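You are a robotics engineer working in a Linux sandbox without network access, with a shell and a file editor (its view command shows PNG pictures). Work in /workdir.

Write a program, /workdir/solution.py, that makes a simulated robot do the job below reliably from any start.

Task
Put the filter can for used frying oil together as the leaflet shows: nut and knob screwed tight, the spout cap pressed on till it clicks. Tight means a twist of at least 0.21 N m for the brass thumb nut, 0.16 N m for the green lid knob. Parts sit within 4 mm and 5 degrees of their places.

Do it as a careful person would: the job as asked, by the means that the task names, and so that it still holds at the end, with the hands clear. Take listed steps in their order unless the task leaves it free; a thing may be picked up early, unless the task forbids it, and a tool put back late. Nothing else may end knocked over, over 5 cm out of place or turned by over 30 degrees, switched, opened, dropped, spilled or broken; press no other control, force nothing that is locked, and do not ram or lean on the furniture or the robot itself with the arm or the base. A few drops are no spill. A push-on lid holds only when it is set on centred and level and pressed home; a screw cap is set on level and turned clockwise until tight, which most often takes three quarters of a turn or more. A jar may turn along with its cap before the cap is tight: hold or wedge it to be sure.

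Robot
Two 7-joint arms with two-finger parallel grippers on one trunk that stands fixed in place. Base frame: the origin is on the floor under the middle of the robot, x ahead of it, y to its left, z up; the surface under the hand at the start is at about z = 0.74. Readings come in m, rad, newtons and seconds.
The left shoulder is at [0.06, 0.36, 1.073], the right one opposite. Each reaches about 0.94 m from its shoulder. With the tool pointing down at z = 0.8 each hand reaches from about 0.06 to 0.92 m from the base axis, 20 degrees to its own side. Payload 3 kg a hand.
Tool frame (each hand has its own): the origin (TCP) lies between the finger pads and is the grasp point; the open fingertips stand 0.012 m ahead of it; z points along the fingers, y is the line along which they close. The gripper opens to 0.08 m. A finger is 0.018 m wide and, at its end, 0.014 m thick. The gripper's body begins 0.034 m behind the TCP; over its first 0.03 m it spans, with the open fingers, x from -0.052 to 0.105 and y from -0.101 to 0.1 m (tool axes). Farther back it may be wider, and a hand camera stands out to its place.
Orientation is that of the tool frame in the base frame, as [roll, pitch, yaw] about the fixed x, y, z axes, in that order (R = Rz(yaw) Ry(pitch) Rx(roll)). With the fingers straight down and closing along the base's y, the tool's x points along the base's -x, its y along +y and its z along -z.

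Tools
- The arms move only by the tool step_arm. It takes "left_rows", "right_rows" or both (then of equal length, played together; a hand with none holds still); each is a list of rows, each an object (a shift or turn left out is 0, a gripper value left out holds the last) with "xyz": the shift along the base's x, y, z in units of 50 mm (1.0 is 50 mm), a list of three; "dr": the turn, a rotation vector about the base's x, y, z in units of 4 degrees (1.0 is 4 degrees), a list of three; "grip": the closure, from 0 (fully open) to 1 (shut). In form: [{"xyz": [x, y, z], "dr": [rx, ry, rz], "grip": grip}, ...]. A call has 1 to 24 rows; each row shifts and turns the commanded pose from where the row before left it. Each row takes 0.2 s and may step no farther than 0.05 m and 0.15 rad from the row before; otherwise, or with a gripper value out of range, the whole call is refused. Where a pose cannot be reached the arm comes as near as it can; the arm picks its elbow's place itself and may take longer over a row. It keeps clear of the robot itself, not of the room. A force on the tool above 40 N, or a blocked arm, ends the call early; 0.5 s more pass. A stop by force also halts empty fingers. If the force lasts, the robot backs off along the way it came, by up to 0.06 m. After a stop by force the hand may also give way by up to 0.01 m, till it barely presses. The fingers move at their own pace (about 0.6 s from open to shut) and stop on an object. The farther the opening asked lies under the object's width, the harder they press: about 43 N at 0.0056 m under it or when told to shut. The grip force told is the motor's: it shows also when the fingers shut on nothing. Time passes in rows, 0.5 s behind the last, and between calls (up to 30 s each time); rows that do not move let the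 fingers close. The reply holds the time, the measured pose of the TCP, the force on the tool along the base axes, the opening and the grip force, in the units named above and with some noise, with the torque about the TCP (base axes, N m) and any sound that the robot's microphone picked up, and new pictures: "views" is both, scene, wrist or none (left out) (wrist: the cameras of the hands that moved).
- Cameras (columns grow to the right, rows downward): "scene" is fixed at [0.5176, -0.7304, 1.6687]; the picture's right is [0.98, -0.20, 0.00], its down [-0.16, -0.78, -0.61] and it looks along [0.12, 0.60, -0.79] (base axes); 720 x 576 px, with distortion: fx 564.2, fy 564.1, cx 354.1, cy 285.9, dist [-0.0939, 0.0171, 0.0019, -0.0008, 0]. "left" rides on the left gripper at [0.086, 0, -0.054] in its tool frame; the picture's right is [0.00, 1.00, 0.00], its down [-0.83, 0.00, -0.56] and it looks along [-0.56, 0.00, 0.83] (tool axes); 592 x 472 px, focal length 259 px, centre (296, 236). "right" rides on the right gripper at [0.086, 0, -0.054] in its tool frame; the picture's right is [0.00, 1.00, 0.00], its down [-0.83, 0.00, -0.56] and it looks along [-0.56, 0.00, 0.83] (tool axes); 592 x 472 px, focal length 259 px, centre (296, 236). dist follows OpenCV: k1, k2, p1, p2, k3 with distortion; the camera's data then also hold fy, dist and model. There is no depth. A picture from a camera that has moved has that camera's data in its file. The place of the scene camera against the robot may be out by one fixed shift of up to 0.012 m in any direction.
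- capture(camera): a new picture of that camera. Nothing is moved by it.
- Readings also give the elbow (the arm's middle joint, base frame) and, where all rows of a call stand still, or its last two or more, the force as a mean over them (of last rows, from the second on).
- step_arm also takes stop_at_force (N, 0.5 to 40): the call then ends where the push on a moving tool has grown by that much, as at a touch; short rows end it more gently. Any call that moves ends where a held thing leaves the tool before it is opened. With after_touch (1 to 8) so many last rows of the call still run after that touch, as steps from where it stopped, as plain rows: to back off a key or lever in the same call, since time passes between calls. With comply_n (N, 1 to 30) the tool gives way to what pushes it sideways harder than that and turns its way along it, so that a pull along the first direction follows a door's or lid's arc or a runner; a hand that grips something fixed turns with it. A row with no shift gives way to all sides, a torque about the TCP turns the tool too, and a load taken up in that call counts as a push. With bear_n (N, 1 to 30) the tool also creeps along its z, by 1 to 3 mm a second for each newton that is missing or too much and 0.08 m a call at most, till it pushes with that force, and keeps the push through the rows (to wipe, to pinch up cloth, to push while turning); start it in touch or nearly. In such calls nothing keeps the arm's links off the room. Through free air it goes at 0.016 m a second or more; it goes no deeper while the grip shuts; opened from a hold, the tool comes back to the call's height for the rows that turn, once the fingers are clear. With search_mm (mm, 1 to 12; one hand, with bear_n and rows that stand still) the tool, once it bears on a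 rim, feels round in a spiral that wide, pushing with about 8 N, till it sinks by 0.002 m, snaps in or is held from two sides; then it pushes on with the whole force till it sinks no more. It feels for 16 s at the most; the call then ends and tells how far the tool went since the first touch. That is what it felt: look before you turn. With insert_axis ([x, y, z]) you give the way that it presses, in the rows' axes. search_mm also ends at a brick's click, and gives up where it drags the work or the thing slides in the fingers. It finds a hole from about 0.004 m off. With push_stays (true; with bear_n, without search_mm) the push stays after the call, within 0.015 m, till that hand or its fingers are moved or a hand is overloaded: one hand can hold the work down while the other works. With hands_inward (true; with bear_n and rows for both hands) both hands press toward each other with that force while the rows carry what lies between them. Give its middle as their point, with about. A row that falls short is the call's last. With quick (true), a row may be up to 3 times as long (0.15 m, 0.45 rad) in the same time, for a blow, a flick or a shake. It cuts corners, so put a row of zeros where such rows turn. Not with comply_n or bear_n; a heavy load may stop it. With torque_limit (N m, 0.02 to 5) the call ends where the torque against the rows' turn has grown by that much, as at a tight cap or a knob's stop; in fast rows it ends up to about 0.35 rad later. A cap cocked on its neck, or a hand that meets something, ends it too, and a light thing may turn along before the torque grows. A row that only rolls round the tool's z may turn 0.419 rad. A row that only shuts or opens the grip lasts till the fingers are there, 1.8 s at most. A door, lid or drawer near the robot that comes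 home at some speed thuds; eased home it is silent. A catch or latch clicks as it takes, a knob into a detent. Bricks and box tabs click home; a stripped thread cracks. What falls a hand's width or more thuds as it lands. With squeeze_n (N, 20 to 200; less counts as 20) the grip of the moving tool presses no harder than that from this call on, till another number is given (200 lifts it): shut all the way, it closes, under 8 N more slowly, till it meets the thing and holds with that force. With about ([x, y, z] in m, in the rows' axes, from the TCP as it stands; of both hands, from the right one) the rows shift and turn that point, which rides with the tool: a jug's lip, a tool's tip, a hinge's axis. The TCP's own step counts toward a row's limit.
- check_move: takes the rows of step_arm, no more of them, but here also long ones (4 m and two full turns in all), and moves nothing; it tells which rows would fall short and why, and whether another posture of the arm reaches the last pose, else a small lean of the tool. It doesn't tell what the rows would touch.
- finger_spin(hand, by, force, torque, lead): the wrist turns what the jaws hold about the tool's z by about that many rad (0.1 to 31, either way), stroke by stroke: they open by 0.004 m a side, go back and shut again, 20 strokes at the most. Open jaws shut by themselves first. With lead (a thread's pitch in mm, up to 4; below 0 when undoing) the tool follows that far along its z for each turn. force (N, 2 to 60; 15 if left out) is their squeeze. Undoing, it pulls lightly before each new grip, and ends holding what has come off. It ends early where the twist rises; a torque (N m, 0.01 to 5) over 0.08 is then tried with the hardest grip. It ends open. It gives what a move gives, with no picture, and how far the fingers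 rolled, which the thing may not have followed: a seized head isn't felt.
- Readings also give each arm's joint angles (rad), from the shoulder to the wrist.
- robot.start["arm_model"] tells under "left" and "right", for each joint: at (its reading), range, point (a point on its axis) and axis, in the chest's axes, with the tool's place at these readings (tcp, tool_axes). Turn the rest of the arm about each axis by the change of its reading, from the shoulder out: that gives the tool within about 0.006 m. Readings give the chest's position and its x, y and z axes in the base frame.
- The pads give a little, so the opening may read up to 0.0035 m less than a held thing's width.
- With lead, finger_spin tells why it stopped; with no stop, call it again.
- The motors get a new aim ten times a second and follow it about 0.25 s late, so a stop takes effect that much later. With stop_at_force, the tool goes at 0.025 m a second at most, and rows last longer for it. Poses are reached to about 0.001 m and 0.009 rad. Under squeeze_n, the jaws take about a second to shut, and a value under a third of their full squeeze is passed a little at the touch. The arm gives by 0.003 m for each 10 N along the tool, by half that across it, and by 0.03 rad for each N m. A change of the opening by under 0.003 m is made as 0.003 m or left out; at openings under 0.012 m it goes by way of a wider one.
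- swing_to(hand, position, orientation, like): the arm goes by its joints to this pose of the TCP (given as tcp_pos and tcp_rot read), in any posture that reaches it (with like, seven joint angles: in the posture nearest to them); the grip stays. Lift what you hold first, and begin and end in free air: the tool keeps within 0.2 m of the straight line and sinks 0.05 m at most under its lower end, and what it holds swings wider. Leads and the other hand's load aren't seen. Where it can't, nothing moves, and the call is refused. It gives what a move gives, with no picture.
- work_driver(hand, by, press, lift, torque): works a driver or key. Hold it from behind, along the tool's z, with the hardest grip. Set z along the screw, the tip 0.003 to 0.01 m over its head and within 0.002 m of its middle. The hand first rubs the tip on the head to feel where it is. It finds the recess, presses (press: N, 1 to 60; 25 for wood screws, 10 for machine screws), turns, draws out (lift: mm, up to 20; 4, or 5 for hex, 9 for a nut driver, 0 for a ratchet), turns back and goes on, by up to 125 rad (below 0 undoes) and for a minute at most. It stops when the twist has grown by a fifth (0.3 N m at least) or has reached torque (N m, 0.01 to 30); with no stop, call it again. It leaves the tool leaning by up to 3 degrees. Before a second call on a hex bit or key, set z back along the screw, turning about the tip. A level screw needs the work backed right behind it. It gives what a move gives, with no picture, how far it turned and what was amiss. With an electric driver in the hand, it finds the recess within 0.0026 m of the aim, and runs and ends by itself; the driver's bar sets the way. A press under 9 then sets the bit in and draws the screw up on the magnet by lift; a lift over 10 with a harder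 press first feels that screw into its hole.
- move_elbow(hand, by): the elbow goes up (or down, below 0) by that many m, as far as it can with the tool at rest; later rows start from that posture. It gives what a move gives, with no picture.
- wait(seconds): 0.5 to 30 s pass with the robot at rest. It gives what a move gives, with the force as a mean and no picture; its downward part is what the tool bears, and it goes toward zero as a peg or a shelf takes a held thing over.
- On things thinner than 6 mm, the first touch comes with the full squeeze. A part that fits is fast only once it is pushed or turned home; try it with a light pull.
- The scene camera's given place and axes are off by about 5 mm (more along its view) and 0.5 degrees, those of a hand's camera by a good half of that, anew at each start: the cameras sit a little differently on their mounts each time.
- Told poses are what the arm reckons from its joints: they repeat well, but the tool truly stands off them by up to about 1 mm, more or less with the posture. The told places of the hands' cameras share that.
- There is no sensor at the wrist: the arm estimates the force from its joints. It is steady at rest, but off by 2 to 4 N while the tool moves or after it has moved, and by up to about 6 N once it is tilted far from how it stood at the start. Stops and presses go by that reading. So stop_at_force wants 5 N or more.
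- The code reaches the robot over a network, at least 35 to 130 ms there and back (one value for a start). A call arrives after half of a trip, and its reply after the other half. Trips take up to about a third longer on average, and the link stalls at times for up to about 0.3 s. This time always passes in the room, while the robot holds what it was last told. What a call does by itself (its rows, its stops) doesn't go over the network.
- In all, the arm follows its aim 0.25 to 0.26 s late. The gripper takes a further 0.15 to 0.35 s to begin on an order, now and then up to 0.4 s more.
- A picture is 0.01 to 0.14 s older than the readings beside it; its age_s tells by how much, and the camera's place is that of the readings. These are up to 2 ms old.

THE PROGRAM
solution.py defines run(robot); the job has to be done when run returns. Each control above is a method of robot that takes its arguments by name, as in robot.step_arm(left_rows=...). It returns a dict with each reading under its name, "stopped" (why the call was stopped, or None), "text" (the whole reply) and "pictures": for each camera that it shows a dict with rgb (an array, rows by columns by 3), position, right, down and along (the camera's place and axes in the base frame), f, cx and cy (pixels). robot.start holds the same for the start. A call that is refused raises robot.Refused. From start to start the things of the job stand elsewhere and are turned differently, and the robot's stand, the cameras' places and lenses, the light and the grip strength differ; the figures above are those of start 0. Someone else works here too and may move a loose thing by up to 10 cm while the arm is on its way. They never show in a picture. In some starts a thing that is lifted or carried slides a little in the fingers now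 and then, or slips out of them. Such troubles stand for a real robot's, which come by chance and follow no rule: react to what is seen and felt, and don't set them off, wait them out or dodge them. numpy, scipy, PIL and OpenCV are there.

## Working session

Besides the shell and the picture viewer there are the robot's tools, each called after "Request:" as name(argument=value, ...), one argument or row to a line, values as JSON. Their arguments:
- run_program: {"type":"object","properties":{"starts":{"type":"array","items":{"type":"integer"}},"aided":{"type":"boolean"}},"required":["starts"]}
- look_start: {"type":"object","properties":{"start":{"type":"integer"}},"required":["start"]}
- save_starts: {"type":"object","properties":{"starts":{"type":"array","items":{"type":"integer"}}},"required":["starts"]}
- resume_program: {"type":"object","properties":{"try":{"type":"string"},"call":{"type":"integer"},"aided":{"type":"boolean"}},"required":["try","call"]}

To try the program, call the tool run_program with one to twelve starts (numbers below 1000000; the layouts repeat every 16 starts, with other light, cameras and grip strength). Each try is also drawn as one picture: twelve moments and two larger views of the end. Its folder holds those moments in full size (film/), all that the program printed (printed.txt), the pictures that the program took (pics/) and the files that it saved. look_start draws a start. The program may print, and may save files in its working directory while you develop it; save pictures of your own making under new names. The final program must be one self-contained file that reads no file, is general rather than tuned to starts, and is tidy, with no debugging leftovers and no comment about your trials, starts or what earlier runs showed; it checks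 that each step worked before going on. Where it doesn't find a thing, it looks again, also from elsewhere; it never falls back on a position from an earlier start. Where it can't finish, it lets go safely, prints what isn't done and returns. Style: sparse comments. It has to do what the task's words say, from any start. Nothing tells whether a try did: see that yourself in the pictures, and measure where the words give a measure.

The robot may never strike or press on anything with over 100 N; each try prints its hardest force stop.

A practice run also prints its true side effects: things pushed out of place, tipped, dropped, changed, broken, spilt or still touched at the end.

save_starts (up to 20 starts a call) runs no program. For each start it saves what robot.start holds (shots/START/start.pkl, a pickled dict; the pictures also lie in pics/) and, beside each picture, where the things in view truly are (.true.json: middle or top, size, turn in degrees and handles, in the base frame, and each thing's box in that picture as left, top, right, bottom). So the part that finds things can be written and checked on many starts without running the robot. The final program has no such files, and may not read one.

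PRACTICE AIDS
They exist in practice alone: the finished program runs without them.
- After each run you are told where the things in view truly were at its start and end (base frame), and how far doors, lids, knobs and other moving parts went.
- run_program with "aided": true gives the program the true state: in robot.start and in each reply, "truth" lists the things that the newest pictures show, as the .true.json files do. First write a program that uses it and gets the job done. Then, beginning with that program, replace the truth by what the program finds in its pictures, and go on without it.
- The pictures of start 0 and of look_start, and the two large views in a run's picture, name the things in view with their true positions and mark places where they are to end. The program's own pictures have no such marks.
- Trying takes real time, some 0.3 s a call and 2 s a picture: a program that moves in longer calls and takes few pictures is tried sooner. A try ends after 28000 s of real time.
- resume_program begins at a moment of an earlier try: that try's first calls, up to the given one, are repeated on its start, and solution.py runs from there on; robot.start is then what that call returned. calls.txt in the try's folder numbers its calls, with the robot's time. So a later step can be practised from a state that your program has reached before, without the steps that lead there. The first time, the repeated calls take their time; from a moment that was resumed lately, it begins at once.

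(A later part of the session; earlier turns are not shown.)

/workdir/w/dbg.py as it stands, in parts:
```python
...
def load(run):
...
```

```bash
cd /workdir; cat w/dbg.py | head -40; python - <<'E'
import sys; sys.path.insert(0,'w')
import dbg, numpy as np
np.set_printoptions(precision=4, suppress=True, linewidth=200)
V,d=dbg.load('047_start79')
print(d.keys())
tr=d['trace']
print(type(tr), len(tr))
for t in tr[326:340]: print(t)
E
```

```text
from off import *
import os
PARTS={p.name:p for p in STEPS+[CAN,SPOUT]}
def load(run):
    d=pickle.load(open(f'/workdir/runs/{run}/dbg.pkl','rb'))
    files=[f for f in sorted(glob.glob(f'/workdir/runs/{run}/pics/*.png'),key=lambda f:int(os.path.basename(f).split('_')[0])) if not os.path.basename(f).startswith('000')]
    if len(files)==len(d['log'])+1: files=files[1:]
    assert len(files)>=len(d['log']),(len(files),len(d['log']))
    files=files[:len(d['log'])]
    cams={}
    class L:
        def __len__(s): return len(files)
        def __getitem__(s,i):
            e=d['log'][i]; rgb=cv2.imread(files[i])[...,::-1].copy(); h=e['hand']
            if h not in cams:
                cams[h]=Camera(dict(f=e['f'],cx=e['centre'][0]+.5,cy=e['centre'][1]+.5,rgb=rgb)); cams[h].shift,cams[h].grey=d['cams'][h]
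            ld=e['load'] and Load(PARTS[e['load'][0]],Pose(*e['load'][1]),Pose(*e['load'][2]))
            v=View(rgb,cams[h],e['p'],e['R'],e['opening'],ld); v.rgb=rgb; v.e=e
            sc=Scene(); sc.boards,sc.leaflet,sc.spout=d['boards'],d['leaflet'],e['spout']; sc.poses={PARTS[k]:Pose(*p) for k,p in e['poses'].items()}; sc.fitted=[PARTS[k] for k in e['fitted']]; sc.front,sc.right,sc.wall=d.get('table',(.23,-.6,.6)); v.scene=sc
            return v
    return L(),d
def sheet(ims,cols,path='/workdir/w/a.png'):
    ims=list(ims)
    while len(ims)%cols: ims.append(np.zeros_like(ims[0]))
    cv2.imwrite(path,np.vstack([np.hstack(ims[i:i+cols]) for i in range(0,len(ims),cols)])[...,::-1])
dict_keys(['log', 'trace', 'cams', 'boards', 'leaflet', 'table'])
<class 'list'> 577
(686.2, 'step_arm', 'pick lid', {'left': array([ 0.7114,  0.4399,  0.8058,  3.136 ,  0.003 ,  2.352 ,  0.322 ,  0.3991,  1.2639, -0.159 ,  0.693 ,  0.04  ,  1.784 , -0.042 ,  0.66  , -0.883 ,  1.2   ,  0.9   ,  1.5   ,  0.0415]), 'right': array([ 0.6206, -0.3996,  1.1496, -3.138 ,  0.004 , -1.749 ,  0.1421, -0.3659,  1.3889, -0.056 , -0.002 , -0.016 ,  1.868 ,  0.003 ,  1.272 , -1.464 , -2.8   ,  1.5   ,  0.2   ,  0.0303])})
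(687.0, 'step_arm', 'pick lid', {'left': array([ 0.7113,  0.4399,  0.8056,  3.14  , -0.005 ,  2.363 ,  0.323 ,  0.398 ,  1.2631, -0.154 ,  0.695 ,  0.035 ,  1.777 , -0.044 ,  0.672 , -0.871 ,  2.3   ,  1.3   ,  1.5   ,  0.0415]), 'right': array([ 0.6206, -0.3996,  1.1496, -3.138 ,  0.004 , -1.749 ,  0.1421, -0.3659,  1.3889, -0.056 , -0.002 , -0.016 ,  1.868 ,  0.003 ,  1.272 , -1.464 , -2.7   ,  1.5   ,  0.3   ,  0.0303])})
(687.7, 'step_arm', 'pick lid', {'left': array([ 0.7107,  0.4416,  0.8063,  3.136 ,  0.004 ,  2.353 ,  0.322 ,  0.399 ,  1.2639, -0.161 ,  0.691 ,  0.038 ,  1.785 , -0.042 ,  0.66  , -0.887 ,  1.9   ,  0.8   ,  1.9   ,  0.0415]), 'right': array([ 0.6205, -0.3997,  1.1496, -3.138 ,  0.004 , -1.749 ,  0.1421, -0.3659,  1.3889, -0.056 , -0.002 , -0.016 ,  1.868 ,  0.003 ,  1.272 , -1.464 , -2.8   ,  1.4   ,  0.3   ,  0.0303])})
(690.5, 'step_arm', 'pick lid', {'left': array([ 0.7108,  0.4396,  0.7762,  3.138 ,  0.002 ,  2.353 ,  0.333 ,  0.4   ,  1.2469, -0.157 ,  0.754 ,  0.038 ,  1.768 , -0.045 ,  0.616 , -0.881 ,  1.    ,  1.1   ,  3.4   ,  0.0415]), 'right': array([ 0.6205, -0.3997,  1.1496, -3.138 ,  0.004 , -1.749 ,  0.1421, -0.3659,  1.3889, -0.056 , -0.002 , -0.016 ,  1.868 ,  0.003 ,  1.272 , -1.464 , -3.    ,  1.5   ,  0.6   ,  0.0303])})
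(691.2, 'step_arm', 'pick lid', {'left': array([ 0.7112,  0.44  ,  0.7762,  3.138 ,  0.004 ,  2.353 ,  0.3342,  0.401 ,  1.247 , -0.159 ,  0.756 ,  0.038 ,  1.765 , -0.045 ,  0.62  , -0.883 ,  0.1   , -0.5   ,  3.9   ,  0.0418]), 'right': array([ 0.6205, -0.3997,  1.1496, -3.138 ,  0.004 , -1.749 ,  0.1421, -0.3659,  1.3889, -0.056 , -0.002 , -0.016 ,  1.868 ,  0.003 ,  1.272 , -1.464 , -2.8   ,  1.3   ,  0.5   ,  0.0303])})
(692.0, 'step_arm', 'pick lid', {'left': array([ 0.7117,  0.4401,  0.7762,  3.134 , -0.009 ,  2.361 ,  0.3338,  0.3991,  1.2458, -0.148 ,  0.757 ,  0.03  ,  1.759 , -0.051 ,  0.627 , -0.866 , -2.    ,  0.3   ,  4.3   ,  0.0418]), 'right': array([ 0.6205, -0.3997,  1.1497, -3.138 ,  0.004 , -1.749 ,  0.1421, -0.3659,  1.3889, -0.056 , -0.002 , -0.016 ,  1.868 ,  0.003 ,  1.272 , -1.464 , -2.9   ,  1.5   ,  0.2   ,  0.0303])})
(692.7, 'step_arm', 'pick lid', {'left': array([ 0.7113,  0.4405,  0.7761, -3.142 ,  0.003 ,  2.362 ,  0.3341,  0.401 ,  1.246 , -0.161 ,  0.756 ,  0.04  ,  1.763 , -0.04  ,  0.621 , -0.88  ,  0.9   , -1.3   ,  3.9   ,  0.0415]), 'right': array([ 0.6205, -0.3997,  1.1497, -3.138 ,  0.004 , -1.749 ,  0.1421, -0.3659,  1.3889, -0.056 , -0.002 , -0.016 ,  1.868 ,  0.003 ,  1.272 , -1.464 , -3.    ,  1.4   ,  0.6   ,  0.0303])})
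(693.5, 'step_arm', 'pick lid', {'left': array([ 0.7111,  0.4405,  0.7763,  3.135 ,  0.003 ,  2.354 ,  0.333 ,  0.4003,  1.2471, -0.159 ,  0.754 ,  0.037 ,  1.768 , -0.047 ,  0.614 , -0.881 ,  1.1   , -1.2   ,  4.    ,  0.0415]), 'right': array([ 0.6205, -0.3998,  1.1496, -3.138 ,  0.004 , -1.749 ,  0.1421, -0.3659,  1.3889, -0.056 , -0.002 , -0.016 ,  1.868 ,  0.003 ,  1.272 , -1.464 , -3.    ,  1.2   ,  0.7   ,  0.0303])})
(694.5, 'step_arm', 'pick lid', {'left': array([ 0.7116,  0.4403,  0.7765,  3.136 ,  0.003 ,  2.354 ,  0.334 ,  0.4009,  1.247 , -0.159 ,  0.754 ,  0.038 ,  1.765 , -0.045 ,  0.618 , -0.881 ,  0.5   ,  0.3   , -0.2   ,  0.0252]), 'right': array([ 0.6205, -0.3997,  1.1496, -3.138 ,  0.004 , -1.749 ,  0.1421, -0.3659,  1.3889, -0.056 , -0.002 , -0.016 ,  1.868 ,  0.003 ,  1.272 , -1.464 , -2.6   ,  1.2   ,  0.3   ,  0.0303])})
(695.3, 'step_arm', 'pick lid', {'left': array([ 0.7115,  0.4404,  0.7765,  3.137 ,  0.003 ,  2.353 ,  0.3329,  0.4012,  1.247 , -0.161 ,  0.754 ,  0.038 ,  1.766 , -0.045 ,  0.616 , -0.883 , -0.1   , -0.1   , -0.3   ,  0.0252]), 'right': array([ 0.6205, -0.3997,  1.1496, -3.138 ,  0.004 , -1.749 ,  0.1421, -0.3659,  1.3889, -0.056 , -0.002 , -0.016 ,  1.868 ,  0.003 ,  1.272 , -1.464 , -2.6   ,  1.2   ,  0.3   ,  0.0303])})
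(697.5, 'step_arm', 'pick lid', {'left': array([ 0.7111,  0.4405,  0.8113,  3.138 ,  0.003 ,  2.354 ,  0.3201,  0.3991,  1.266 , -0.162 ,  0.682 ,  0.044 ,  1.787 , -0.044 ,  0.668 , -0.883 ,  0.9   , -0.9   , -1.    ,  0.0252]), 'right': array([ 0.6206, -0.3996,  1.1496, -3.138 ,  0.004 , -1.749 ,  0.1421, -0.3659,  1.3889, -0.056 , -0.002 , -0.016 ,  1.868 ,  0.003 ,  1.272 , -1.464 , -2.6   ,  1.1   ,  0.5   ,  0.0303])})
(698.2, 'step_arm', 'pick lid', {'left': array([ 0.7112,  0.4405,  0.8113,  3.136 ,  0.003 ,  2.354 ,  0.3201,  0.3991,  1.266 , -0.162 ,  0.682 ,  0.044 ,  1.787 , -0.044 ,  0.668 , -0.883 ,  1.3   , -0.6   , -1.6   ,  0.0252]), 'right': array([ 0.6206, -0.3996,  1.1496, -3.138 ,  0.004 , -1.749 ,  0.1421, -0.3659,  1.3889, -0.056 , -0.002 , -0.016 ,  1.868 ,  0.003 ,  1.272 , -1.464 , -2.5   ,  1.2   ,  0.3   ,  0.0303])})
(703.8, 'step_arm', 'put_in left', {'left': array([ 0.649 ,  0.1433,  0.9584,  3.138 , -0.003 ,  2.093 ,  0.2441,  0.315 ,  1.339 ,  0.14  ,  0.367 ,  0.232 ,  1.883 , -0.112 ,  0.904 , -0.623 ,  0.6   , -0.9   , -1.4   ,  0.0252]), 'right': array([ 0.6206, -0.3997,  1.1496, -3.138 ,  0.004 , -1.749 ,  0.1421, -0.3659,  1.3889, -0.056 , -0.002 , -0.016 ,  1.868 ,  0.003 ,  1.272 , -1.464 , -1.2   ,  1.1   ,  0.5   ,  0.0303])})
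(704.5, 'step_arm', 'put_in left', {'left': array([ 0.649 ,  0.1434,  0.9585,  3.138 , -0.003 ,  2.093 ,  0.2441,  0.315 ,  1.339 ,  0.14  ,  0.367 ,  0.232 ,  1.883 , -0.112 ,  0.904 , -0.623 ,  0.6   , -0.7   , -1.2   ,  0.0252]), 'right': array([ 0.6206, -0.3996,  1.1496, -3.138 ,  0.004 , -1.749 ,  0.1421, -0.3659,  1.3889, -0.056 , -0.002 , -0.016 ,  1.868 ,  0.003 ,  1.272 , -1.464 , -1.2   ,  1.2   ,  0.6   ,  0.0303])})
```

```bash
cd /workdir; cat src/f_arm.py; cat src/b_parts.py
```

```text
# The hand behind its fingers, as boxes in the tool's frame: palm, plug, camera, wrist.
BODY_BOXES = np.array([
    [(-22, -101, -60), (22, 101, -34)], [(-32, -103, -115), (32, 103, -50)], [(-52, -18, -85), (-25, 18, -46)],
    [(25, -10, -95), (75, 10, -60)], [(72, -20, -90), (113, 20, -48)], [(-75, -75, -160), (75, 75, -122)],
    [(-55, -55, -290), (55, 55, -105)]]) * MM
# The forearm as balls: from the wrist toward the elbow, and along the wrist's hinge toward the robot's middle.
FOREARM_BALLS, FOREARM_RADIUS = np.array([(0, 0), (0, 70), (90, 55), (180, 15)]) * MM, 0.068
ROLL_MIDDLE, ROLL_SPAN = -0.785, 2.6

Posture = namedtuple("Posture", "stretch bend roll balls")


def shoulder(name):
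    return vec(0.06, 0.36 * SIDE[name], 1.073)


def posture(name, p, R):
    """The arm's stretch, its wrist's bend, its last joint's angle from mid-range and its forearm, with the elbow up."""
    z = R[:, 2]
    neck = p - 0.207 * z - shoulder(name)
    forearm = unit(flat(neck))
    for _ in range(3):
        out = unit(forearm - (forearm @ z) * z)
        wrist = neck - 0.088 * out
        stretch = norm(wrist)
        dip = np.arccos(min((stretch ** 2 + 0.0476) / (0.7856 * stretch), 1)) + 0.2116 - np.arcsin(wrist[2] / stretch)
        forearm = np.cos(dip) * unit(flat(wrist)) - np.sin(dip) * UP
    roll = SIDE[name] * np.arctan2(-out @ R[:, 1], -out @ R[:, 0])
    balls = shoulder(name) + wrist + FOREARM_BALLS @ [-forearm, SIDE[name] * np.cross(z, out)]
    return Posture(stretch, between(forearm, z) * np.sign(out @ flat(neck)), wrap(roll - ROLL_MIDDLE), balls)


def strain(name, p, R):
    """How awkward a pose is for the arm; infinite where it is out of reach."""
    stretch, bend, roll, _ = posture(name, p, R)
    if not (0.3 < stretch < 0.712 and 0.25 < bend < 2.2 and abs(roll) < ROLL_SPAN):
        return np.inf
    across = -SIDE[name] * (p[1] - 0.1 * R[1, 2])
    return (max(0, (stretch - 0.65) / 0.04, (0.46 - stretch) / 0.08) ** 2 + (max(0, across - 0.1) / 0.06) ** 2
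            + (max(0, 0.6 - bend) / 0.3) ** 2 + (roll / ROLL_SPAN) ** 4)


def way(name, start, end, stride):
    """Poses from start to end, turning the way round that the last joint allows."""
    (p0, R0), (p1, R1) = start, end
    lean0, lean1 = (rotvec(swing(-UP, R[:, 2])) for R in (R0, R1))
    yaw0, yaw1 = bearing(-(rot(-lean0) @ R0)[:, 0]), bearing(-(rot(-lean1) @ R1)[:, 0])
    rolled = SIDE[name] * (posture(name, *end).roll - posture(name, *start).roll)
    turn = rolled + wrap(yaw1 - yaw0 - rolled)
    count = int(max(norm(p1 - p0) / stride, (abs(turn) + norm(lean1 - lean0)) / min(4 * stride, 0.14))) + 1
    return [(p0 + t * (p1 - p0), rot(lean0 + t * (lean1 - lean0)) @ rot((yaw0 + t * turn) * UP) @ DOWN)
            for t in np.linspace(0, 1, count + 1)]


def row(shift=(0, 0, 0), turn=(0, 0, 0)):
    return {"xyz": [float(s) / 0.05 for s in shift], "dr": [float(t) / (4 * DEG) for t in turn]}


def hand_boxes(opening, load=None, shut=None):
    """The hand and its load as boxes; with shut, the fingers fill all their way from that opening on."""
    fingers = FINGER_BOXES[:4] + np.outer([shut or opening, opening], [0, 0.5, 0])
    boxes = [fingers, np.sort(fingers * [1, -1, 1], axis=1), BODY_BOXES]
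    if load:
        points = load.part.surface(load.hold)
        boxes.append([[points.min(0), points.max(0)]])
    return np.vstack(boxes)


def box_points(boxes, count=2):
    shares = np.array(list(product(np.linspace(0, 1, count), repeat=3)))
    return (boxes[:, :1] + shares * (boxes[:, 1:] - boxes[:, :1])).reshape(-1, 3)


# A held part, its pose in the tool's frame, and the pose that the hand's camera then makes of it.
Load = namedtuple("Load", "part hold seen")


class Arm:
    """One arm with its gripper and camera."""

    def __init__(self, robot, name, readings):
        self.robot, self.name, self.readings = robot, name, readings
        self.camera = Camera(robot.start["pictures"][name])
        self.load, self.sounds = None, []

    def read(self, key):
        return np.array(self.readings[f"{self.name}_{key}"], float)

    @property
    def p(self):
        return self.read("tcp_pos")

    @property
    def R(self):
        return Rotation.from_euler("xyz", self.read("tcp_rot")).as_matrix()

    @property
    def opening(self):
        return float(self.read("opening"))

    def call(self, control, **arguments):
        try:
            self.readings.update(control(**arguments))
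        except self.robot.Refused as refusal:
            raise Trouble(refusal) from refusal
        self.sounds += [line for line in self.readings["text"].splitlines() if line.startswith("heard")]

    def step(self, rows, **options):
        """Plays the rows; returns why they were stopped, if they were."""
        for k in range(0, len(rows), 24):
            self.call(self.robot.step_arm, **{self.name + "_rows": rows[k:k + 24]}, **options)
            if self.readings["stopped"]:
                break
        stopped = self.readings["stopped"]
        if self.load and self.opening < max(0.5 * MM, grip_for(self.load.part, self.load.hold).width - 6 * MM):
            lost, self.load = self.load.part, None
            raise Lost(f"the {lost.name} slipped out of the fingers")
        return stopped

    def follow(self, poses):
        stopped = self.step([row(p1 - p0, rotvec(R1 @ R0.T)) for (p0, R0), (p1, R1) in zip(poses, poses[1:])])
        if stopped:
            raise Lost(stopped)

    def shift(self, by, stride=0.01):
        self.follow(way(self.name, (self.p, self.R), (self.p + by, self.R), stride))

    def move(self, p, R, within=0.4 * MM, stride=0.02):
        """Goes straight to the pose and takes out what error is left."""
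        for _ in range(4):
            if norm(self.p - p) < within and norm(rotvec(R @ self.R.T)) < 12 * within:
                return
            self.follow(way(self.name, (self.p, self.R), (p, R), stride))
        if norm(self.p - p) > within + 2 * MM or norm(rotvec(R @ self.R.T)) > 12 * within + 0.03:
            raise Trouble(f"the {self.name} hand fell short of its aim")

    def feel(self, by, stride=1.5 * MM, force=6):
        """Shifts the tool until it touches something; returns whether it did."""
        count = int(norm(by) / stride) + 1
        return bool(self.step([row(by / count)] * count, stop_at_force=force))

    def grip(self, opening):
        self.load = None
        self.step([{"grip": float(np.clip(1 - opening / 0.08, 0, 1))}])

    def raise_elbow(self):
        rolled = self.read("joint angles")[6] - ROLL_MIDDLE - posture(self.name, self.p, self.R).roll
        if abs(rolled) > 0.25 or abs(self.read("elbow")[1]) > 0.42:
            self.call(self.robot.move_elbow, hand=self.name, by=0.3)

    def look(self):
        self.step([row()], views="wrist")
        return View(self.readings["pictures"][self.name]["rgb"], self.camera, self.p, self.R, self.opening, self.load)
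class Part:
    """A solid of revolution.

    outline: its section as (radius, height) corners in mm, counter-clockwise.
    rings: the corners that show as edges, each with its brighter side (1 inside, -1 outside, 0 either).
    walls: the corners from which an outer wall rises.
    seat: the height of its underside above the can's, once it is fitted.
    under: the rings that show from below, if they are others.
    """

    def __init__(self, name, outline, rings, walls, seat, under=None):
        self.name, self.rings, self.walls, self.under = name, rings, walls, under or rings
        self.outline, self.seat = np.array(outline) * MM, seat * MM
        self.radius, self.height = self.outline.max(0)
        self.small = self.radius < 0.04
        self.run = np.roll(self.outline, -1, 0) - self.outline

    def middle(self, pose):
        return pose.at(self.height / 2)

    def lowest(self, pose):
        return pose.foot[2] + (self.outline @ vec(-norm(pose.axis[:2]), pose.axis[2])).min()

    @cached_property
    def skin(self):
        rings = [a + run * t for a, run in zip(self.outline, self.run)
                 for t in np.linspace(0, 1, int(norm(run) / 0.009) + 1, endpoint=False)]
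        return np.vstack([r * circle(max(12, int(r / MM))) + h * UP for r, h in rings])

    def surface(self, pose):
        return pose.foot + self.skin @ swing(UP, pose.axis).T

    def contour(self, pose, eye, spacing):
        """Points on the edges seen from eye, with their tangents and brighter sides."""
        frame = swing(UP, pose.axis)
        e = (eye - pose.foot) @ frame
        points, tangents, sides = [], [], []
        for k, side in (self.rings if e[2] > self.height / 2 else self.under).items():
            r, h = self.outline[k]
            n = int(np.clip(2 * np.pi * r / spacing, 10, 110))
            a = np.arange(n) * 2 * np.pi / n
            points.append(r * heading(a) + h * UP)
            tangents.append(heading(a + np.pi / 2) * np.sign(e[2] - h))
            sides.append(np.full(n, side))
        for k in self.walls:
            (r, h), (dr, dh) = self.outline[k], self.run[k]
            cos = (r + (e[2] - h) * dr / dh) / (norm(e[:2]) + 1e-9)
            if abs(cos) < 1:
                t = np.linspace(0.15, 0.85, int(np.clip(dh * np.sqrt(1 - cos ** 2) / spacing, 2, 14)))[:, None]
                for a in bearing(e) + np.arccos(cos) * vec(1, -1):
                    points.append((r + t * dr) * heading(a) + (h + t * dh) * UP)
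                    tangents.append(np.tile(unit(dr * heading(a) + dh * UP), (len(t), 1)))
                    sides.append(np.zeros(len(t)))
        return pose.foot + np.vstack(points) @ frame.T, np.vstack(tangents) @ frame.T, np.concatenate(sides)

    def hides(self, pose, points, eye):
        """Whether the part lies between each of the points and eye."""
        frame = swing(UP, pose.axis)
        o, d = (points - pose.foot) @ frame, unit(eye - points) @ frame
        (r0, h0), (dr, dh) = self.outline.T, self.run.T
        u, v = dh * r0 + dr * (o[:, 2:] - h0), dr * d[:, 2:]
        a = dh ** 2 * (d[:, :2] ** 2).sum(1)[:, None] - v * v
        b = dh ** 2 * (o[:, :2] * d[:, :2]).sum(1)[:, None] - u * v
        c = dh ** 2 * (o[:, :2] ** 2).sum(1)[:, None] - u * u
        disc = np.where(dh == 0, 0, b * b - a * c)
        hidden = np.zeros(len(points), bool)
        for sign in (1, -1):
            t = (sign * np.sqrt(np.abs(disc)) - b) / (a + 1e-30)
            q = o[:, None] + t[..., None] * d[:, None]
            s = ((norm(q[..., :2], axis=2) - r0) * dr + (q[..., 2] - h0) * dh) / (dr ** 2 + dh ** 2)
            met = (disc >= 0) & ((u + v * t) * dh >= 0) & (s > 0) & (s < 1)
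            hidden |= (met & (t > 0.8 * MM)).any(1)
        return hidden


CAN = Part("can", [(0, 0), (57, 0), (59.8, 2.5), (60.1, 110), (57.4, 110), (57.4, 3), (0, 3)],
           {2: 0, 3: 1, 4: -1}, [2], 0)
BOWL = Part("bowl", [(0, 0), (34, 0), (34, 15), (54.5, 15), (55, 30), (66.8, 30), (66.6, 80), (64.2, 80), (64.2, 33),
                     (52, 33), (52, 22), (31, 21), (31, 4), (3.3, 4), (3.3, 44.5), (0, 44.5)],
            {6: 1, 7: -1, 11: 0, 14: 0}, [], 80, {1: 0, 3: 0, 5: 0})
CARTRIDGE = Part("cartridge", [(4.5, 2), (6.1, 0), (28.1, 0), (29, 1), (29, 3.5), (29, 24.5), (29, 27), (28.1, 28),
                               (6.1, 28), (4.5, 26)],
                 {4: 0, 7: 0, 8: 0}, [4], 84, {1: 0, 2: 0, 5: 0})
NUT = Part("nut", [(5.2, 0), (10.7, 0), (10.7, 4.5), (14.7, 4.5), (14.8, 18), (4.1, 18), (4.1, 2)],
           {0: 0, 1: 0, 3: 0, 4: 0, 5: 0}, [3], 112)
SIEVE = Part("sieve", [(0, 0), (55, 0), (62, 24.5), (70, 24.5), (70.2, 27), (59.7, 26.7), (54, 3), (0, 3)],
             {4: 0, 5: 0}, [], 136, {1: 0, 3: 0})
LID = Part("lid", [(54, 1), (55.5, 1), (55.5, 7), (68, 7), (68.2, 11), (12.9, 17), (12.9, 26.6), (3, 26.6), (3, 37),
                   (0, 37), (0, 7), (54, 7)],
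           {4: 0, 5: 0, 6: 0}, [5], 156, {0: 0, 3: 0})
KNOB = Part("knob", [(0, 0), (11.3, 0), (11.3, 15), (15.5, 15.5), (15.7, 27), (12, 29), (0, 30)],
            {1: 0, 3: 0, 4: 0}, [1, 3], 182)
CAP = Part("cap", [(7.5, 0), (11, 0), (11, 17.2), (9, 18), (0, 18), (0, 16), (7.5, 16)],
           {0: 0, 1: 0, 2: 0}, [1], 96)
SPOUT = Part("spout", [(0, 0), (9.5, 0), (9.5, 5), (7.2, 5), (7.2, 17), (5, 17), (5, 7), (0, 7)],
             {2: 0, 3: 0, 4: 0, 5: 0}, [3], 91)
STEPS = [BOWL, CARTRIDGE, NUT, SIEVE, LID, KNOB, CAP]
SPOUT_REACH = 0.1055
# The middle lines of the spout and the handle: distance from the can's axis toward the spout, and height.
SPOUT_LINE = np.array([(65, 39), (75, 47), (88, 58), (97, 69), (103, 80)]) * MM
HANDLE_LINE = np.array([(-68, 92), (-80, 92), (-92, 92), (-103, 85), (-106, 72), (-106, 58), (-102, 45), (-88, 32),
                        (-72, 27)]) * MM
```

```bash
cd /workdir; cat src/a_base.py src/c_camera.py src/d_fit.py
```

```text
"""Puts the filter can together: bowl, cartridge, nut, sieve, lid, knob, spout cap."""
from collections import Counter, namedtuple
from copy import copy
from functools import cached_property
from itertools import chain, islice, product

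import cv2
import numpy as np
from scipy.spatial import cKDTree
from scipy.spatial.distance import cdist
from scipy.spatial.transform import Rotation

MM, DEG = 0.001, np.pi / 180
TABLE, BOARD = 0.74, 0.008
UP = np.array([0.0, 0.0, 1.0])
DOWN = np.diag([-1.0, 1.0, -1.0])
SIDE = {"left": 1, "right": -1}
OTHER = {"left": "right", "right": "left"}
norm = np.linalg.norm


class Trouble(Exception):
    """A step did not work out and may be tried again."""


class Lost(Trouble):
    """Something is not where it was last seen; views are the pictures that show it."""

    def __init__(self, text, views=()):
        super().__init__(text)
        self.views = list(views)


def vec(*values):
    return np.array(values, float)


def unit(v):
    return v / (norm(v, axis=-1, keepdims=True) + 1e-12)


def flat(v):
    return v * [1, 1, 0]


def heading(angle):
    return np.stack([np.cos(angle), np.sin(angle), 0 * angle], -1)


def circle(n):
    return heading(np.arange(n) * 2 * np.pi / n)


def bearing(v):
    return np.arctan2(v[1], v[0])


def wrap(angle):
    return (angle + np.pi) % (2 * np.pi) - np.pi


def rot(rotvec):
    return Rotation.from_rotvec(rotvec).as_matrix()


def rotvec(R):
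    return Rotation.from_matrix(R).as_rotvec()


def between(a, b):
    return np.arccos(np.clip(a @ b, -1, 1))


def swing(a, b):
    """The least rotation that takes direction a to direction b."""
    axis = np.cross(a, b)
    if norm(axis) < 1e-9:
        axis = np.cross(a, [0.6, 0.64, 0.48])
    return rot(unit(axis) * between(a, b))


class Pose(namedtuple("Pose", "foot axis")):
    """Where a round part is: the middle of its underside, and its upward axis."""

    def at(self, height):
        return self.foot + height * self.axis

    def tilt(self):
        return between(self.axis, UP)

    def out_of(self, p, R):
        return Pose(p + R @ self.foot, R @ self.axis)

    def into(self, p, R):
        return Pose((self.foot - p) @ R, self.axis @ R)


def stands(pose):
    return pose.tilt() < 25 * DEG
LENS = vec(0.086, 0, -0.054)
LENS_AXES = np.array([[0, 1, 0], [-0.82707, 0, -0.5621], [-0.5621, 0, 0.82707]]).T
# The white outline of a finger as its hand's camera sees it: pairs of ends, in mm from the pad's face.
FINGER_EDGES = np.array([
    [(8.47, 9.2, 10.79), (8.18, 14.32, 10.9)], [(8.71, 14.42, 10.32), (9.08, 14.33, -8.55)],
    [(9.3, 15.99, -6.11), (10.52, 25.16, -21.91)], [(10.55, 25.14, -21.93), (10.51, 25.19, -34.0)],
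    [(8.92, 9.23, -8.03), (8.88, 9.04, 10.34)], [(-8.99, 7.71, -5.46), (9.59, 7.81, -5.27)],
    [(-9.66, 12.23, -13.06), (-9.11, 7.81, -5.37)]]) * MM
FINGER_BOXES = np.array([
    [(-10, -0.5, -9.5), (10, 15.5, 12)], [(-11, 7, -14), (11, 21.5, -5)],
    [(-11, 11, -21), (11, 25.5, -12)], [(-12, 8, -40), (12, 26.5, -18)], [(-22, -45, -90), (22, 110, -34)]]) * MM
# Ranges of log brightness, hue and chroma.
COLOURS = {
    "can": ((-0.6, 1.2), (-10, 45), (0.06, 0.45)), "bowl": ((-3, 2), (-180, 180), (0, 0.3)),
    "cartridge": ((-0.4, 1.2), (0, 38), (0.26, 0.8)), "nut": ((-1.5, 1.2), (-8, 18), (0.55, 3)),
    "sieve": ((0.05, 2), (-180, 180), (0, 0.16)), "lid": ((0.3, 2), (-180, 180), (0, 0.3)),
    "knob": ((-1.5, 0.6), (-120, -78), (0.12, 0.8)), "cap": ((-1.2, 1.2), (17, 45), (0.6, 3)),
    "purple board": ((-0.7, 0.7), (145, 175), (0.17, 0.7)), "green board": ((-0.7, 0.7), (-80, -55), (0.15, 0.5)),
    "paper": ((0.2, 2), (-180, 180), (0, 0.25))}


def sample(image, uv):
    grid = uv.reshape(-1, uv.shape[-2], 2).astype(np.float32)
    values = cv2.remap(image, grid[..., 0], grid[..., 1], cv2.INTER_LINEAR, borderMode=cv2.BORDER_REPLICATE)
    return values.reshape(uv.shape[:-1] + image.shape[2:])


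def robust_step(J, misfit, prior, offset):
    """One Gauss-Newton step that gives little weight to stray points; prior pulls offset to zero."""
    weight = 1 / (1 + misfit ** 2 / 4) ** 2
    H = (J.T * weight) @ J + prior
    return np.linalg.solve(H, (J.T * weight) @ misfit - prior @ offset)


class Sight:
    """The geometry of a hand's camera at one pose of that hand."""

    def __init__(self, camera, p, R, opening, load=None):
        self.camera, self.tool, self.opening, self.load = camera, (p, R), opening, load
        self.f, self.centre, self.size = camera.f, camera.centre, camera.size
        self.mount(camera.shift)

    def mount(self, shift):
        p, R = self.tool
        self.eye, self.axes = p + R @ (LENS + shift[:3]), R @ LENS_AXES @ rot(shift[3:])

    def pixel(self, points):
        q = (points - self.eye) @ self.axes
        return q[..., :2] / np.maximum(q[..., 2:], 1e-4) * self.f + self.centre

    def ray(self, uv):
        d = (uv - self.centre) / self.f
        return np.concatenate([d, np.ones_like(d[..., :1])], -1) @ self.axes.T

    def inside(self, uv):
        return ((uv > 3) & (uv < self.size - 4)).all(-1)

    def shows(self, points):
        """Whether the points are in the picture and clear of the hand's own fingers and load."""
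        p, R = self.tool
        o, eye = (points - p) @ R, (self.eye - p) @ R
        boxes = FINGER_BOXES + [0, self.opening / 2, 0]
        boxes = np.vstack([boxes, boxes * [1, -1, 1]])
        t = (boxes - o[:, None, None]) / (eye - o + 1e-12)[:, None, None]
        hit = np.maximum(t.min(2).max(2), 0) < t.max(2).min(2)
        covered = hit.any(1) | (self.load.part.hides(self.load.hold, o, eye) if self.load else False)
        return self.inside(self.pixel(points)) & ~covered


class View(Sight):
    """A picture taken from a sight."""

    def __init__(self, rgb, *sight):
        super().__init__(*sight)
        self.smooth = cv2.GaussianBlur(rgb.astype(np.float32), (0, 0), 0.7)
        self.tones = self.smooth @ np.float32([[0.33, 1.1, 0.35], [0.34, -1.1, 0.35], [0.33, 0, -0.7]])

    @cached_property
    def free(self):
        """The pixels that the hand's own fingers and load leave free."""
        p, R = self.tool
        mask = np.ones(self.smooth.shape[:2], np.uint8)
        solids = [np.array(list(product(*box.T))) * [1, side, 1]
                  for box, side in product(FINGER_BOXES + [0, self.opening / 2, 0], (1, -1))]
        for corners in solids + ([self.load.part.surface(self.load.hold)] if self.load else []):
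            corners[:, 2] = np.maximum(corners[:, 2], -0.05)
            cv2.fillConvexPoly(mask, cv2.convexHull(self.pixel(p + corners @ R.T).astype(np.int32)), 0)
        return cv2.erode(mask, np.ones((5, 5), np.uint8)) > 0

    @cached_property
    def colours(self):
        """Log brightness, hue (degrees from yellow toward red) and chroma, all against the table's grey."""
        r, g, b = cv2.split(np.log((self.smooth + 10) / (self.camera.grey + 10)))
        red, yellow = r - g, (r + g) / 2 - b
        return cv2.merge([(r + g + b) / 3, np.degrees(np.arctan2(red, yellow)), np.hypot(red, yellow)])

    @cached_property
    def lines(self):
        return cv2.Canny(np.uint8(self.smooth), 25, 60, L2gradient=True) * self.free

    @cached_property
    def off_lines(self):
        return cv2.distanceTransform(np.uint8(self.lines == 0), cv2.DIST_L2, 3)

    @cached_property
    def ellipses(self):
        """The ellipses that long smooth lines belong to, as maps from the unit circle to pixels."""
        ring, found = circle(48) + UP, []
        lines = cv2.findContours(self.lines, cv2.RETR_LIST, cv2.CHAIN_APPROX_NONE)[0]
        for line, n in product(lines, (70, 110, 170, 270)):
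            for arc in (line[k:k + n, 0] for k in range(0, len(line) - n, n // 5)):
                centre, size, angle = cv2.fitEllipse(arc)
                if min(size) > 15 and 50 < max(size) < 450:
                    axes = rot(angle * DEG * UP)[:2, :2] * size / 2
                    if norm(np.linalg.solve(axes, (arc - centre).T), axis=0).std() * min(size) < 1.4:
                        oval = np.c_[axes, centre]
                        found.append((np.exp(-sample(self.off_lines, ring @ oval.T) ** 2 / 2).mean(), oval))
        kept = []
        for share, oval in sorted(found, key=lambda f: -f[0]):
            if share > 0.35 and all(cKDTree(ring @ other.T).query(ring @ oval.T)[0].mean() > 6 for other in kept):
                kept.append(oval)
        return kept

    def circles(self):
        """The circles that the ellipses may be: from the eye to the middle, in radii, and the axis toward the eye."""
        for oval in self.ellipses:
            back = np.linalg.inv(self.axes @ np.vstack([(oval - np.outer(self.centre, UP)) / self.f, UP]))
            (c, b, a), frame = np.linalg.eigh(back.T @ np.diag([1, 1, -1]) @ back)
            line = frame[:, 0] * np.sign(frame[:, 0] @ self.axes[:, 2]) * np.sqrt((b - c) / (a - c))
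            for aside in frame[:, 2] * vec(1, -1)[:, None] * np.sqrt((a - b) / (a - c)):
                yield line * np.sqrt(-a / c) - aside * np.sqrt(-c / a), -line - aside

    def mask(self, name):
        return cv2.inRange(self.colours, *zip(*COLOURS[name])) > 0

    def across(self, points, tangents):
        """The pixels of edge points, the edges' normals there, and pixels along those per metre of shift."""
        uv = self.pixel(points)
        t = unit(self.pixel(points + 1e-4 * tangents) - uv)
        n = np.stack([-t[:, 1], t[:, 0]], 1)
        depth = (points - self.eye) @ self.axes[:, 2:]
        slope = np.c_[n * self.f, -(n * (uv - self.centre)).sum(1)] / depth
        return uv, n, slope @ self.axes.T

    def contrast(self, uv, n, side, reach):
        """How much of an edge there is at half-pixel steps along each normal, from 0 to 1."""
        s = np.arange(-2 * reach - 2, 2 * reach + 3) / 2
        tones = sample(self.tones, uv[:, None] + n[:, None] * s[:, None])
        step = tones[:, :-4] - tones[:, 4:]
        size = norm(step, axis=2) * (step[..., 0] * side[:, None] >= 0)
        return s[2:-2], size ** 2 / (size ** 2 + 1.2 * (tones[:, 2:-2, 0] + 20))

    def edges(self, uv, n, side, reach):
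        """The offsets of the likeliest edges along the normals, and their strengths."""
        s, c = self.contrast(uv, n, side, reach + 1)
        peak = (c[:, 1:-1] >= c[:, :-2]) & (c[:, 1:-1] > c[:, 2:])
        worth = peak * c[:, 1:-1] * np.exp(-0.5 * (s[1:-1] / (0.8 * reach)) ** 2)
        k, i = worth.argmax(1), np.arange(len(uv))
        a, b, d = (np.sqrt(c[i, k + j] / (1 - c[i, k + j])) for j in range(3))
        fine = np.clip(0.5 * (a - d) / (a - 2 * b + d - 1e-9), -0.5, 0.5)
        return s[k + 1] + fine / 2, c[i, k + 1] * peak[i, k]


class Camera:
    """What a hand's camera is found to be like: its place on its mount, and the table's colour in it."""

    def __init__(self, picture):
        self.f, self.centre = picture["f"], vec(picture["cx"], picture["cy"]) - 0.5
        self.size = vec(*picture["rgb"].shape[1::-1])
        self.shift, self.grey = np.zeros(6), np.full(3, 100, np.float32)

    @staticmethod
    def finger_edges(view):
        t = np.linspace(0.15, 0.85, 9)[:, None, None]
        a, b = FINGER_EDGES[:, 0], FINGER_EDGES[:, 1]
        points = (a + t * (b - a)).reshape(-1, 3) + [0, view.opening / 2, 0]
        tangents = np.tile(unit(b - a), (len(t), 1))
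        p, R = view.tool
        return p + np.vstack([points, points * [1, -1, 1]]) @ R.T, np.vstack([tangents, tangents * [-1, 1, -1]]) @ R.T

    def calibrate(self, views):
        """Finds the mount from the fingers in the pictures; returns the share of their edges that fit."""
        grid = np.array(list(product(np.arange(-14, 15, 1.5) * MM, repeat=3)))
        score = 0
        for view in views:
            view.mount(np.zeros(6))
            points, tangents = self.finger_edges(view)
            n = view.across(points, tangents)[1]
            uv = view.pixel(points - (grid @ view.tool[1].T)[:, None])
            grey = cv2.GaussianBlur(view.tones[..., 0], (0, 0), 1.3)
            score += np.clip(sample(grey, uv + 2 * n) - sample(grey, uv - 2 * n), 0, 60).sum(1)
        self.shift = np.r_[grid[score.argmax()], 0, 0, 0]
        prior = np.diag(vec(4 * MM, 4 * MM, 4 * MM, 0.25 * DEG, 0.25 * DEG, 0.25 * DEG) ** -2)
        for reach in (5, 4, 3, 2, 2, 2, 2):
            J, misfit = [], []
            for view in views:
                view.mount(self.shift)
                points, tangents = self.finger_edges(view)
                uv, n, slope = view.across(points, tangents)
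                off, strength = view.edges(uv, n, -np.ones(len(uv)), reach)
                use = (strength > 0.5) & view.inside(uv + [0, 20])
                J.append(np.c_[-slope @ view.tool[1], np.cross(slope, points - view.eye) @ view.axes][use])
                misfit.append(off[use])
            noise = 0.15 * reach
            misfit = np.concatenate(misfit)
            self.shift = self.shift + robust_step(np.vstack(J) / noise, misfit / noise, prior, self.shift)
        floor = np.array([(x, y, TABLE) for x in np.arange(0.4, 0.85, 0.02) for y in np.arange(-0.45, 0.5, 0.02)])
        seen = []
        for view in views:
            view.mount(self.shift)
            seen.append(sample(view.smooth, view.pixel(floor[view.shows(floor)])))
        seen = np.vstack(seen) + 1
        cast = np.median(seen / seen.mean(1, keepdims=True), 0)
        self.grey = np.float32(cast * np.median(seen.mean(1)))
        return (np.abs(misfit) < 0.7).sum() / (len(views) * len(points))
def seen_contour(part, pose, view, others):
    spacing = 3.5 * norm(part.middle(pose) - view.eye) / view.f
    points, tangents, sides = part.contour(pose, view.eye, spacing)
    keep = view.shows(points) & ~part.hides(pose, points, view.eye)
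    for other, place in others:
        keep &= ~other.hides(place, points, view.eye)
    return points[keep], tangents[keep], sides[keep]


def shift_to_fit(part, pose, views, others, span):
    """The pose, shifted along the table by up to span to where its edges fit best."""
    steps = np.linspace(-span, span, 21)
    shifts = np.array([(x, y, 0) for x in steps for y in steps])
    score = -norm(shifts, axis=1) / span
    for view in views:
        points, tangents, sides = seen_contour(part, pose, view, others)
        if len(points):
            uv, n, slope = view.across(points, tangents)
            off = shifts @ slope.T
            s, c = view.contrast(uv, n, sides, int(min(np.abs(off).max(), 80)) + 1)
            c = cv2.GaussianBlur(c, (9, 1), 1.5)
            score += c[np.arange(len(uv)), np.clip(np.rint((off - s[0]) * 2).astype(int), 0, len(s) - 1)].sum(1)
    return Pose(pose.foot + shifts[score.argmax()], pose.axis)


def fit(part, guess, views, others=(), give=(0.01, 0.01, 0.004), lean=(0.1, 0.1, 0.1), axes=np.eye(3),
        reaches=(5, 4, 3, 2, 2, 2)):
    """Fits a part's edges to the pictures; give and lean tell how sure the guess is, along and about axes."""
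    prior = np.zeros((6, 6))
    prior[:3, :3], prior[3:, 3:] = (axes * vec(*give) ** -2) @ axes.T, (axes * vec(*lean) ** -2) @ axes.T
    pose, moved = guess, np.zeros(6)
    for reach in reaches:
        J, misfit = [np.zeros((0, 6))], [np.zeros(0)]
        for view in views:
            points, tangents, sides = seen_contour(part, pose, view, others)
            if len(points):
                uv, n, slope = view.across(points, tangents)
                off, strength = view.edges(uv, n, sides, reach)
                sure = strength / (0.3 * reach)
                J.append(np.c_[slope, np.cross(points - part.middle(pose), slope)] * sure[:, None])
                misfit.append(off * sure)
        across = np.eye(3) - np.outer(pose.axis, pose.axis)
        J = np.vstack(J)
        moved += robust_step(np.c_[J[:, :3], J[:, 3:] @ across], np.concatenate(misfit), prior, moved)
        axis = rot(moved[3:]) @ guess.axis
        pose = Pose(part.middle(guess) + moved[:3] - axis * part.height / 2, axis)
    return pose


def support(part, pose, views, others=()):
    """For each edge point that ought to show, how well the pictures bear it out, from 0 to 1."""
    found = [np.zeros(0)]
    for view in views:
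        points, tangents, sides = seen_contour(part, pose, view, others)
        if len(points):
            off, strength = view.edges(*view.across(points, tangents)[:2], sides, 2)
            found.append(strength * np.exp(-0.5 * (off / 1.1) ** 2))
    return np.concatenate(found)


def quality(part, pose, views, others=()):
    found = support(part, pose, views, others)
    return found.sum() / (len(found) + 5)
```

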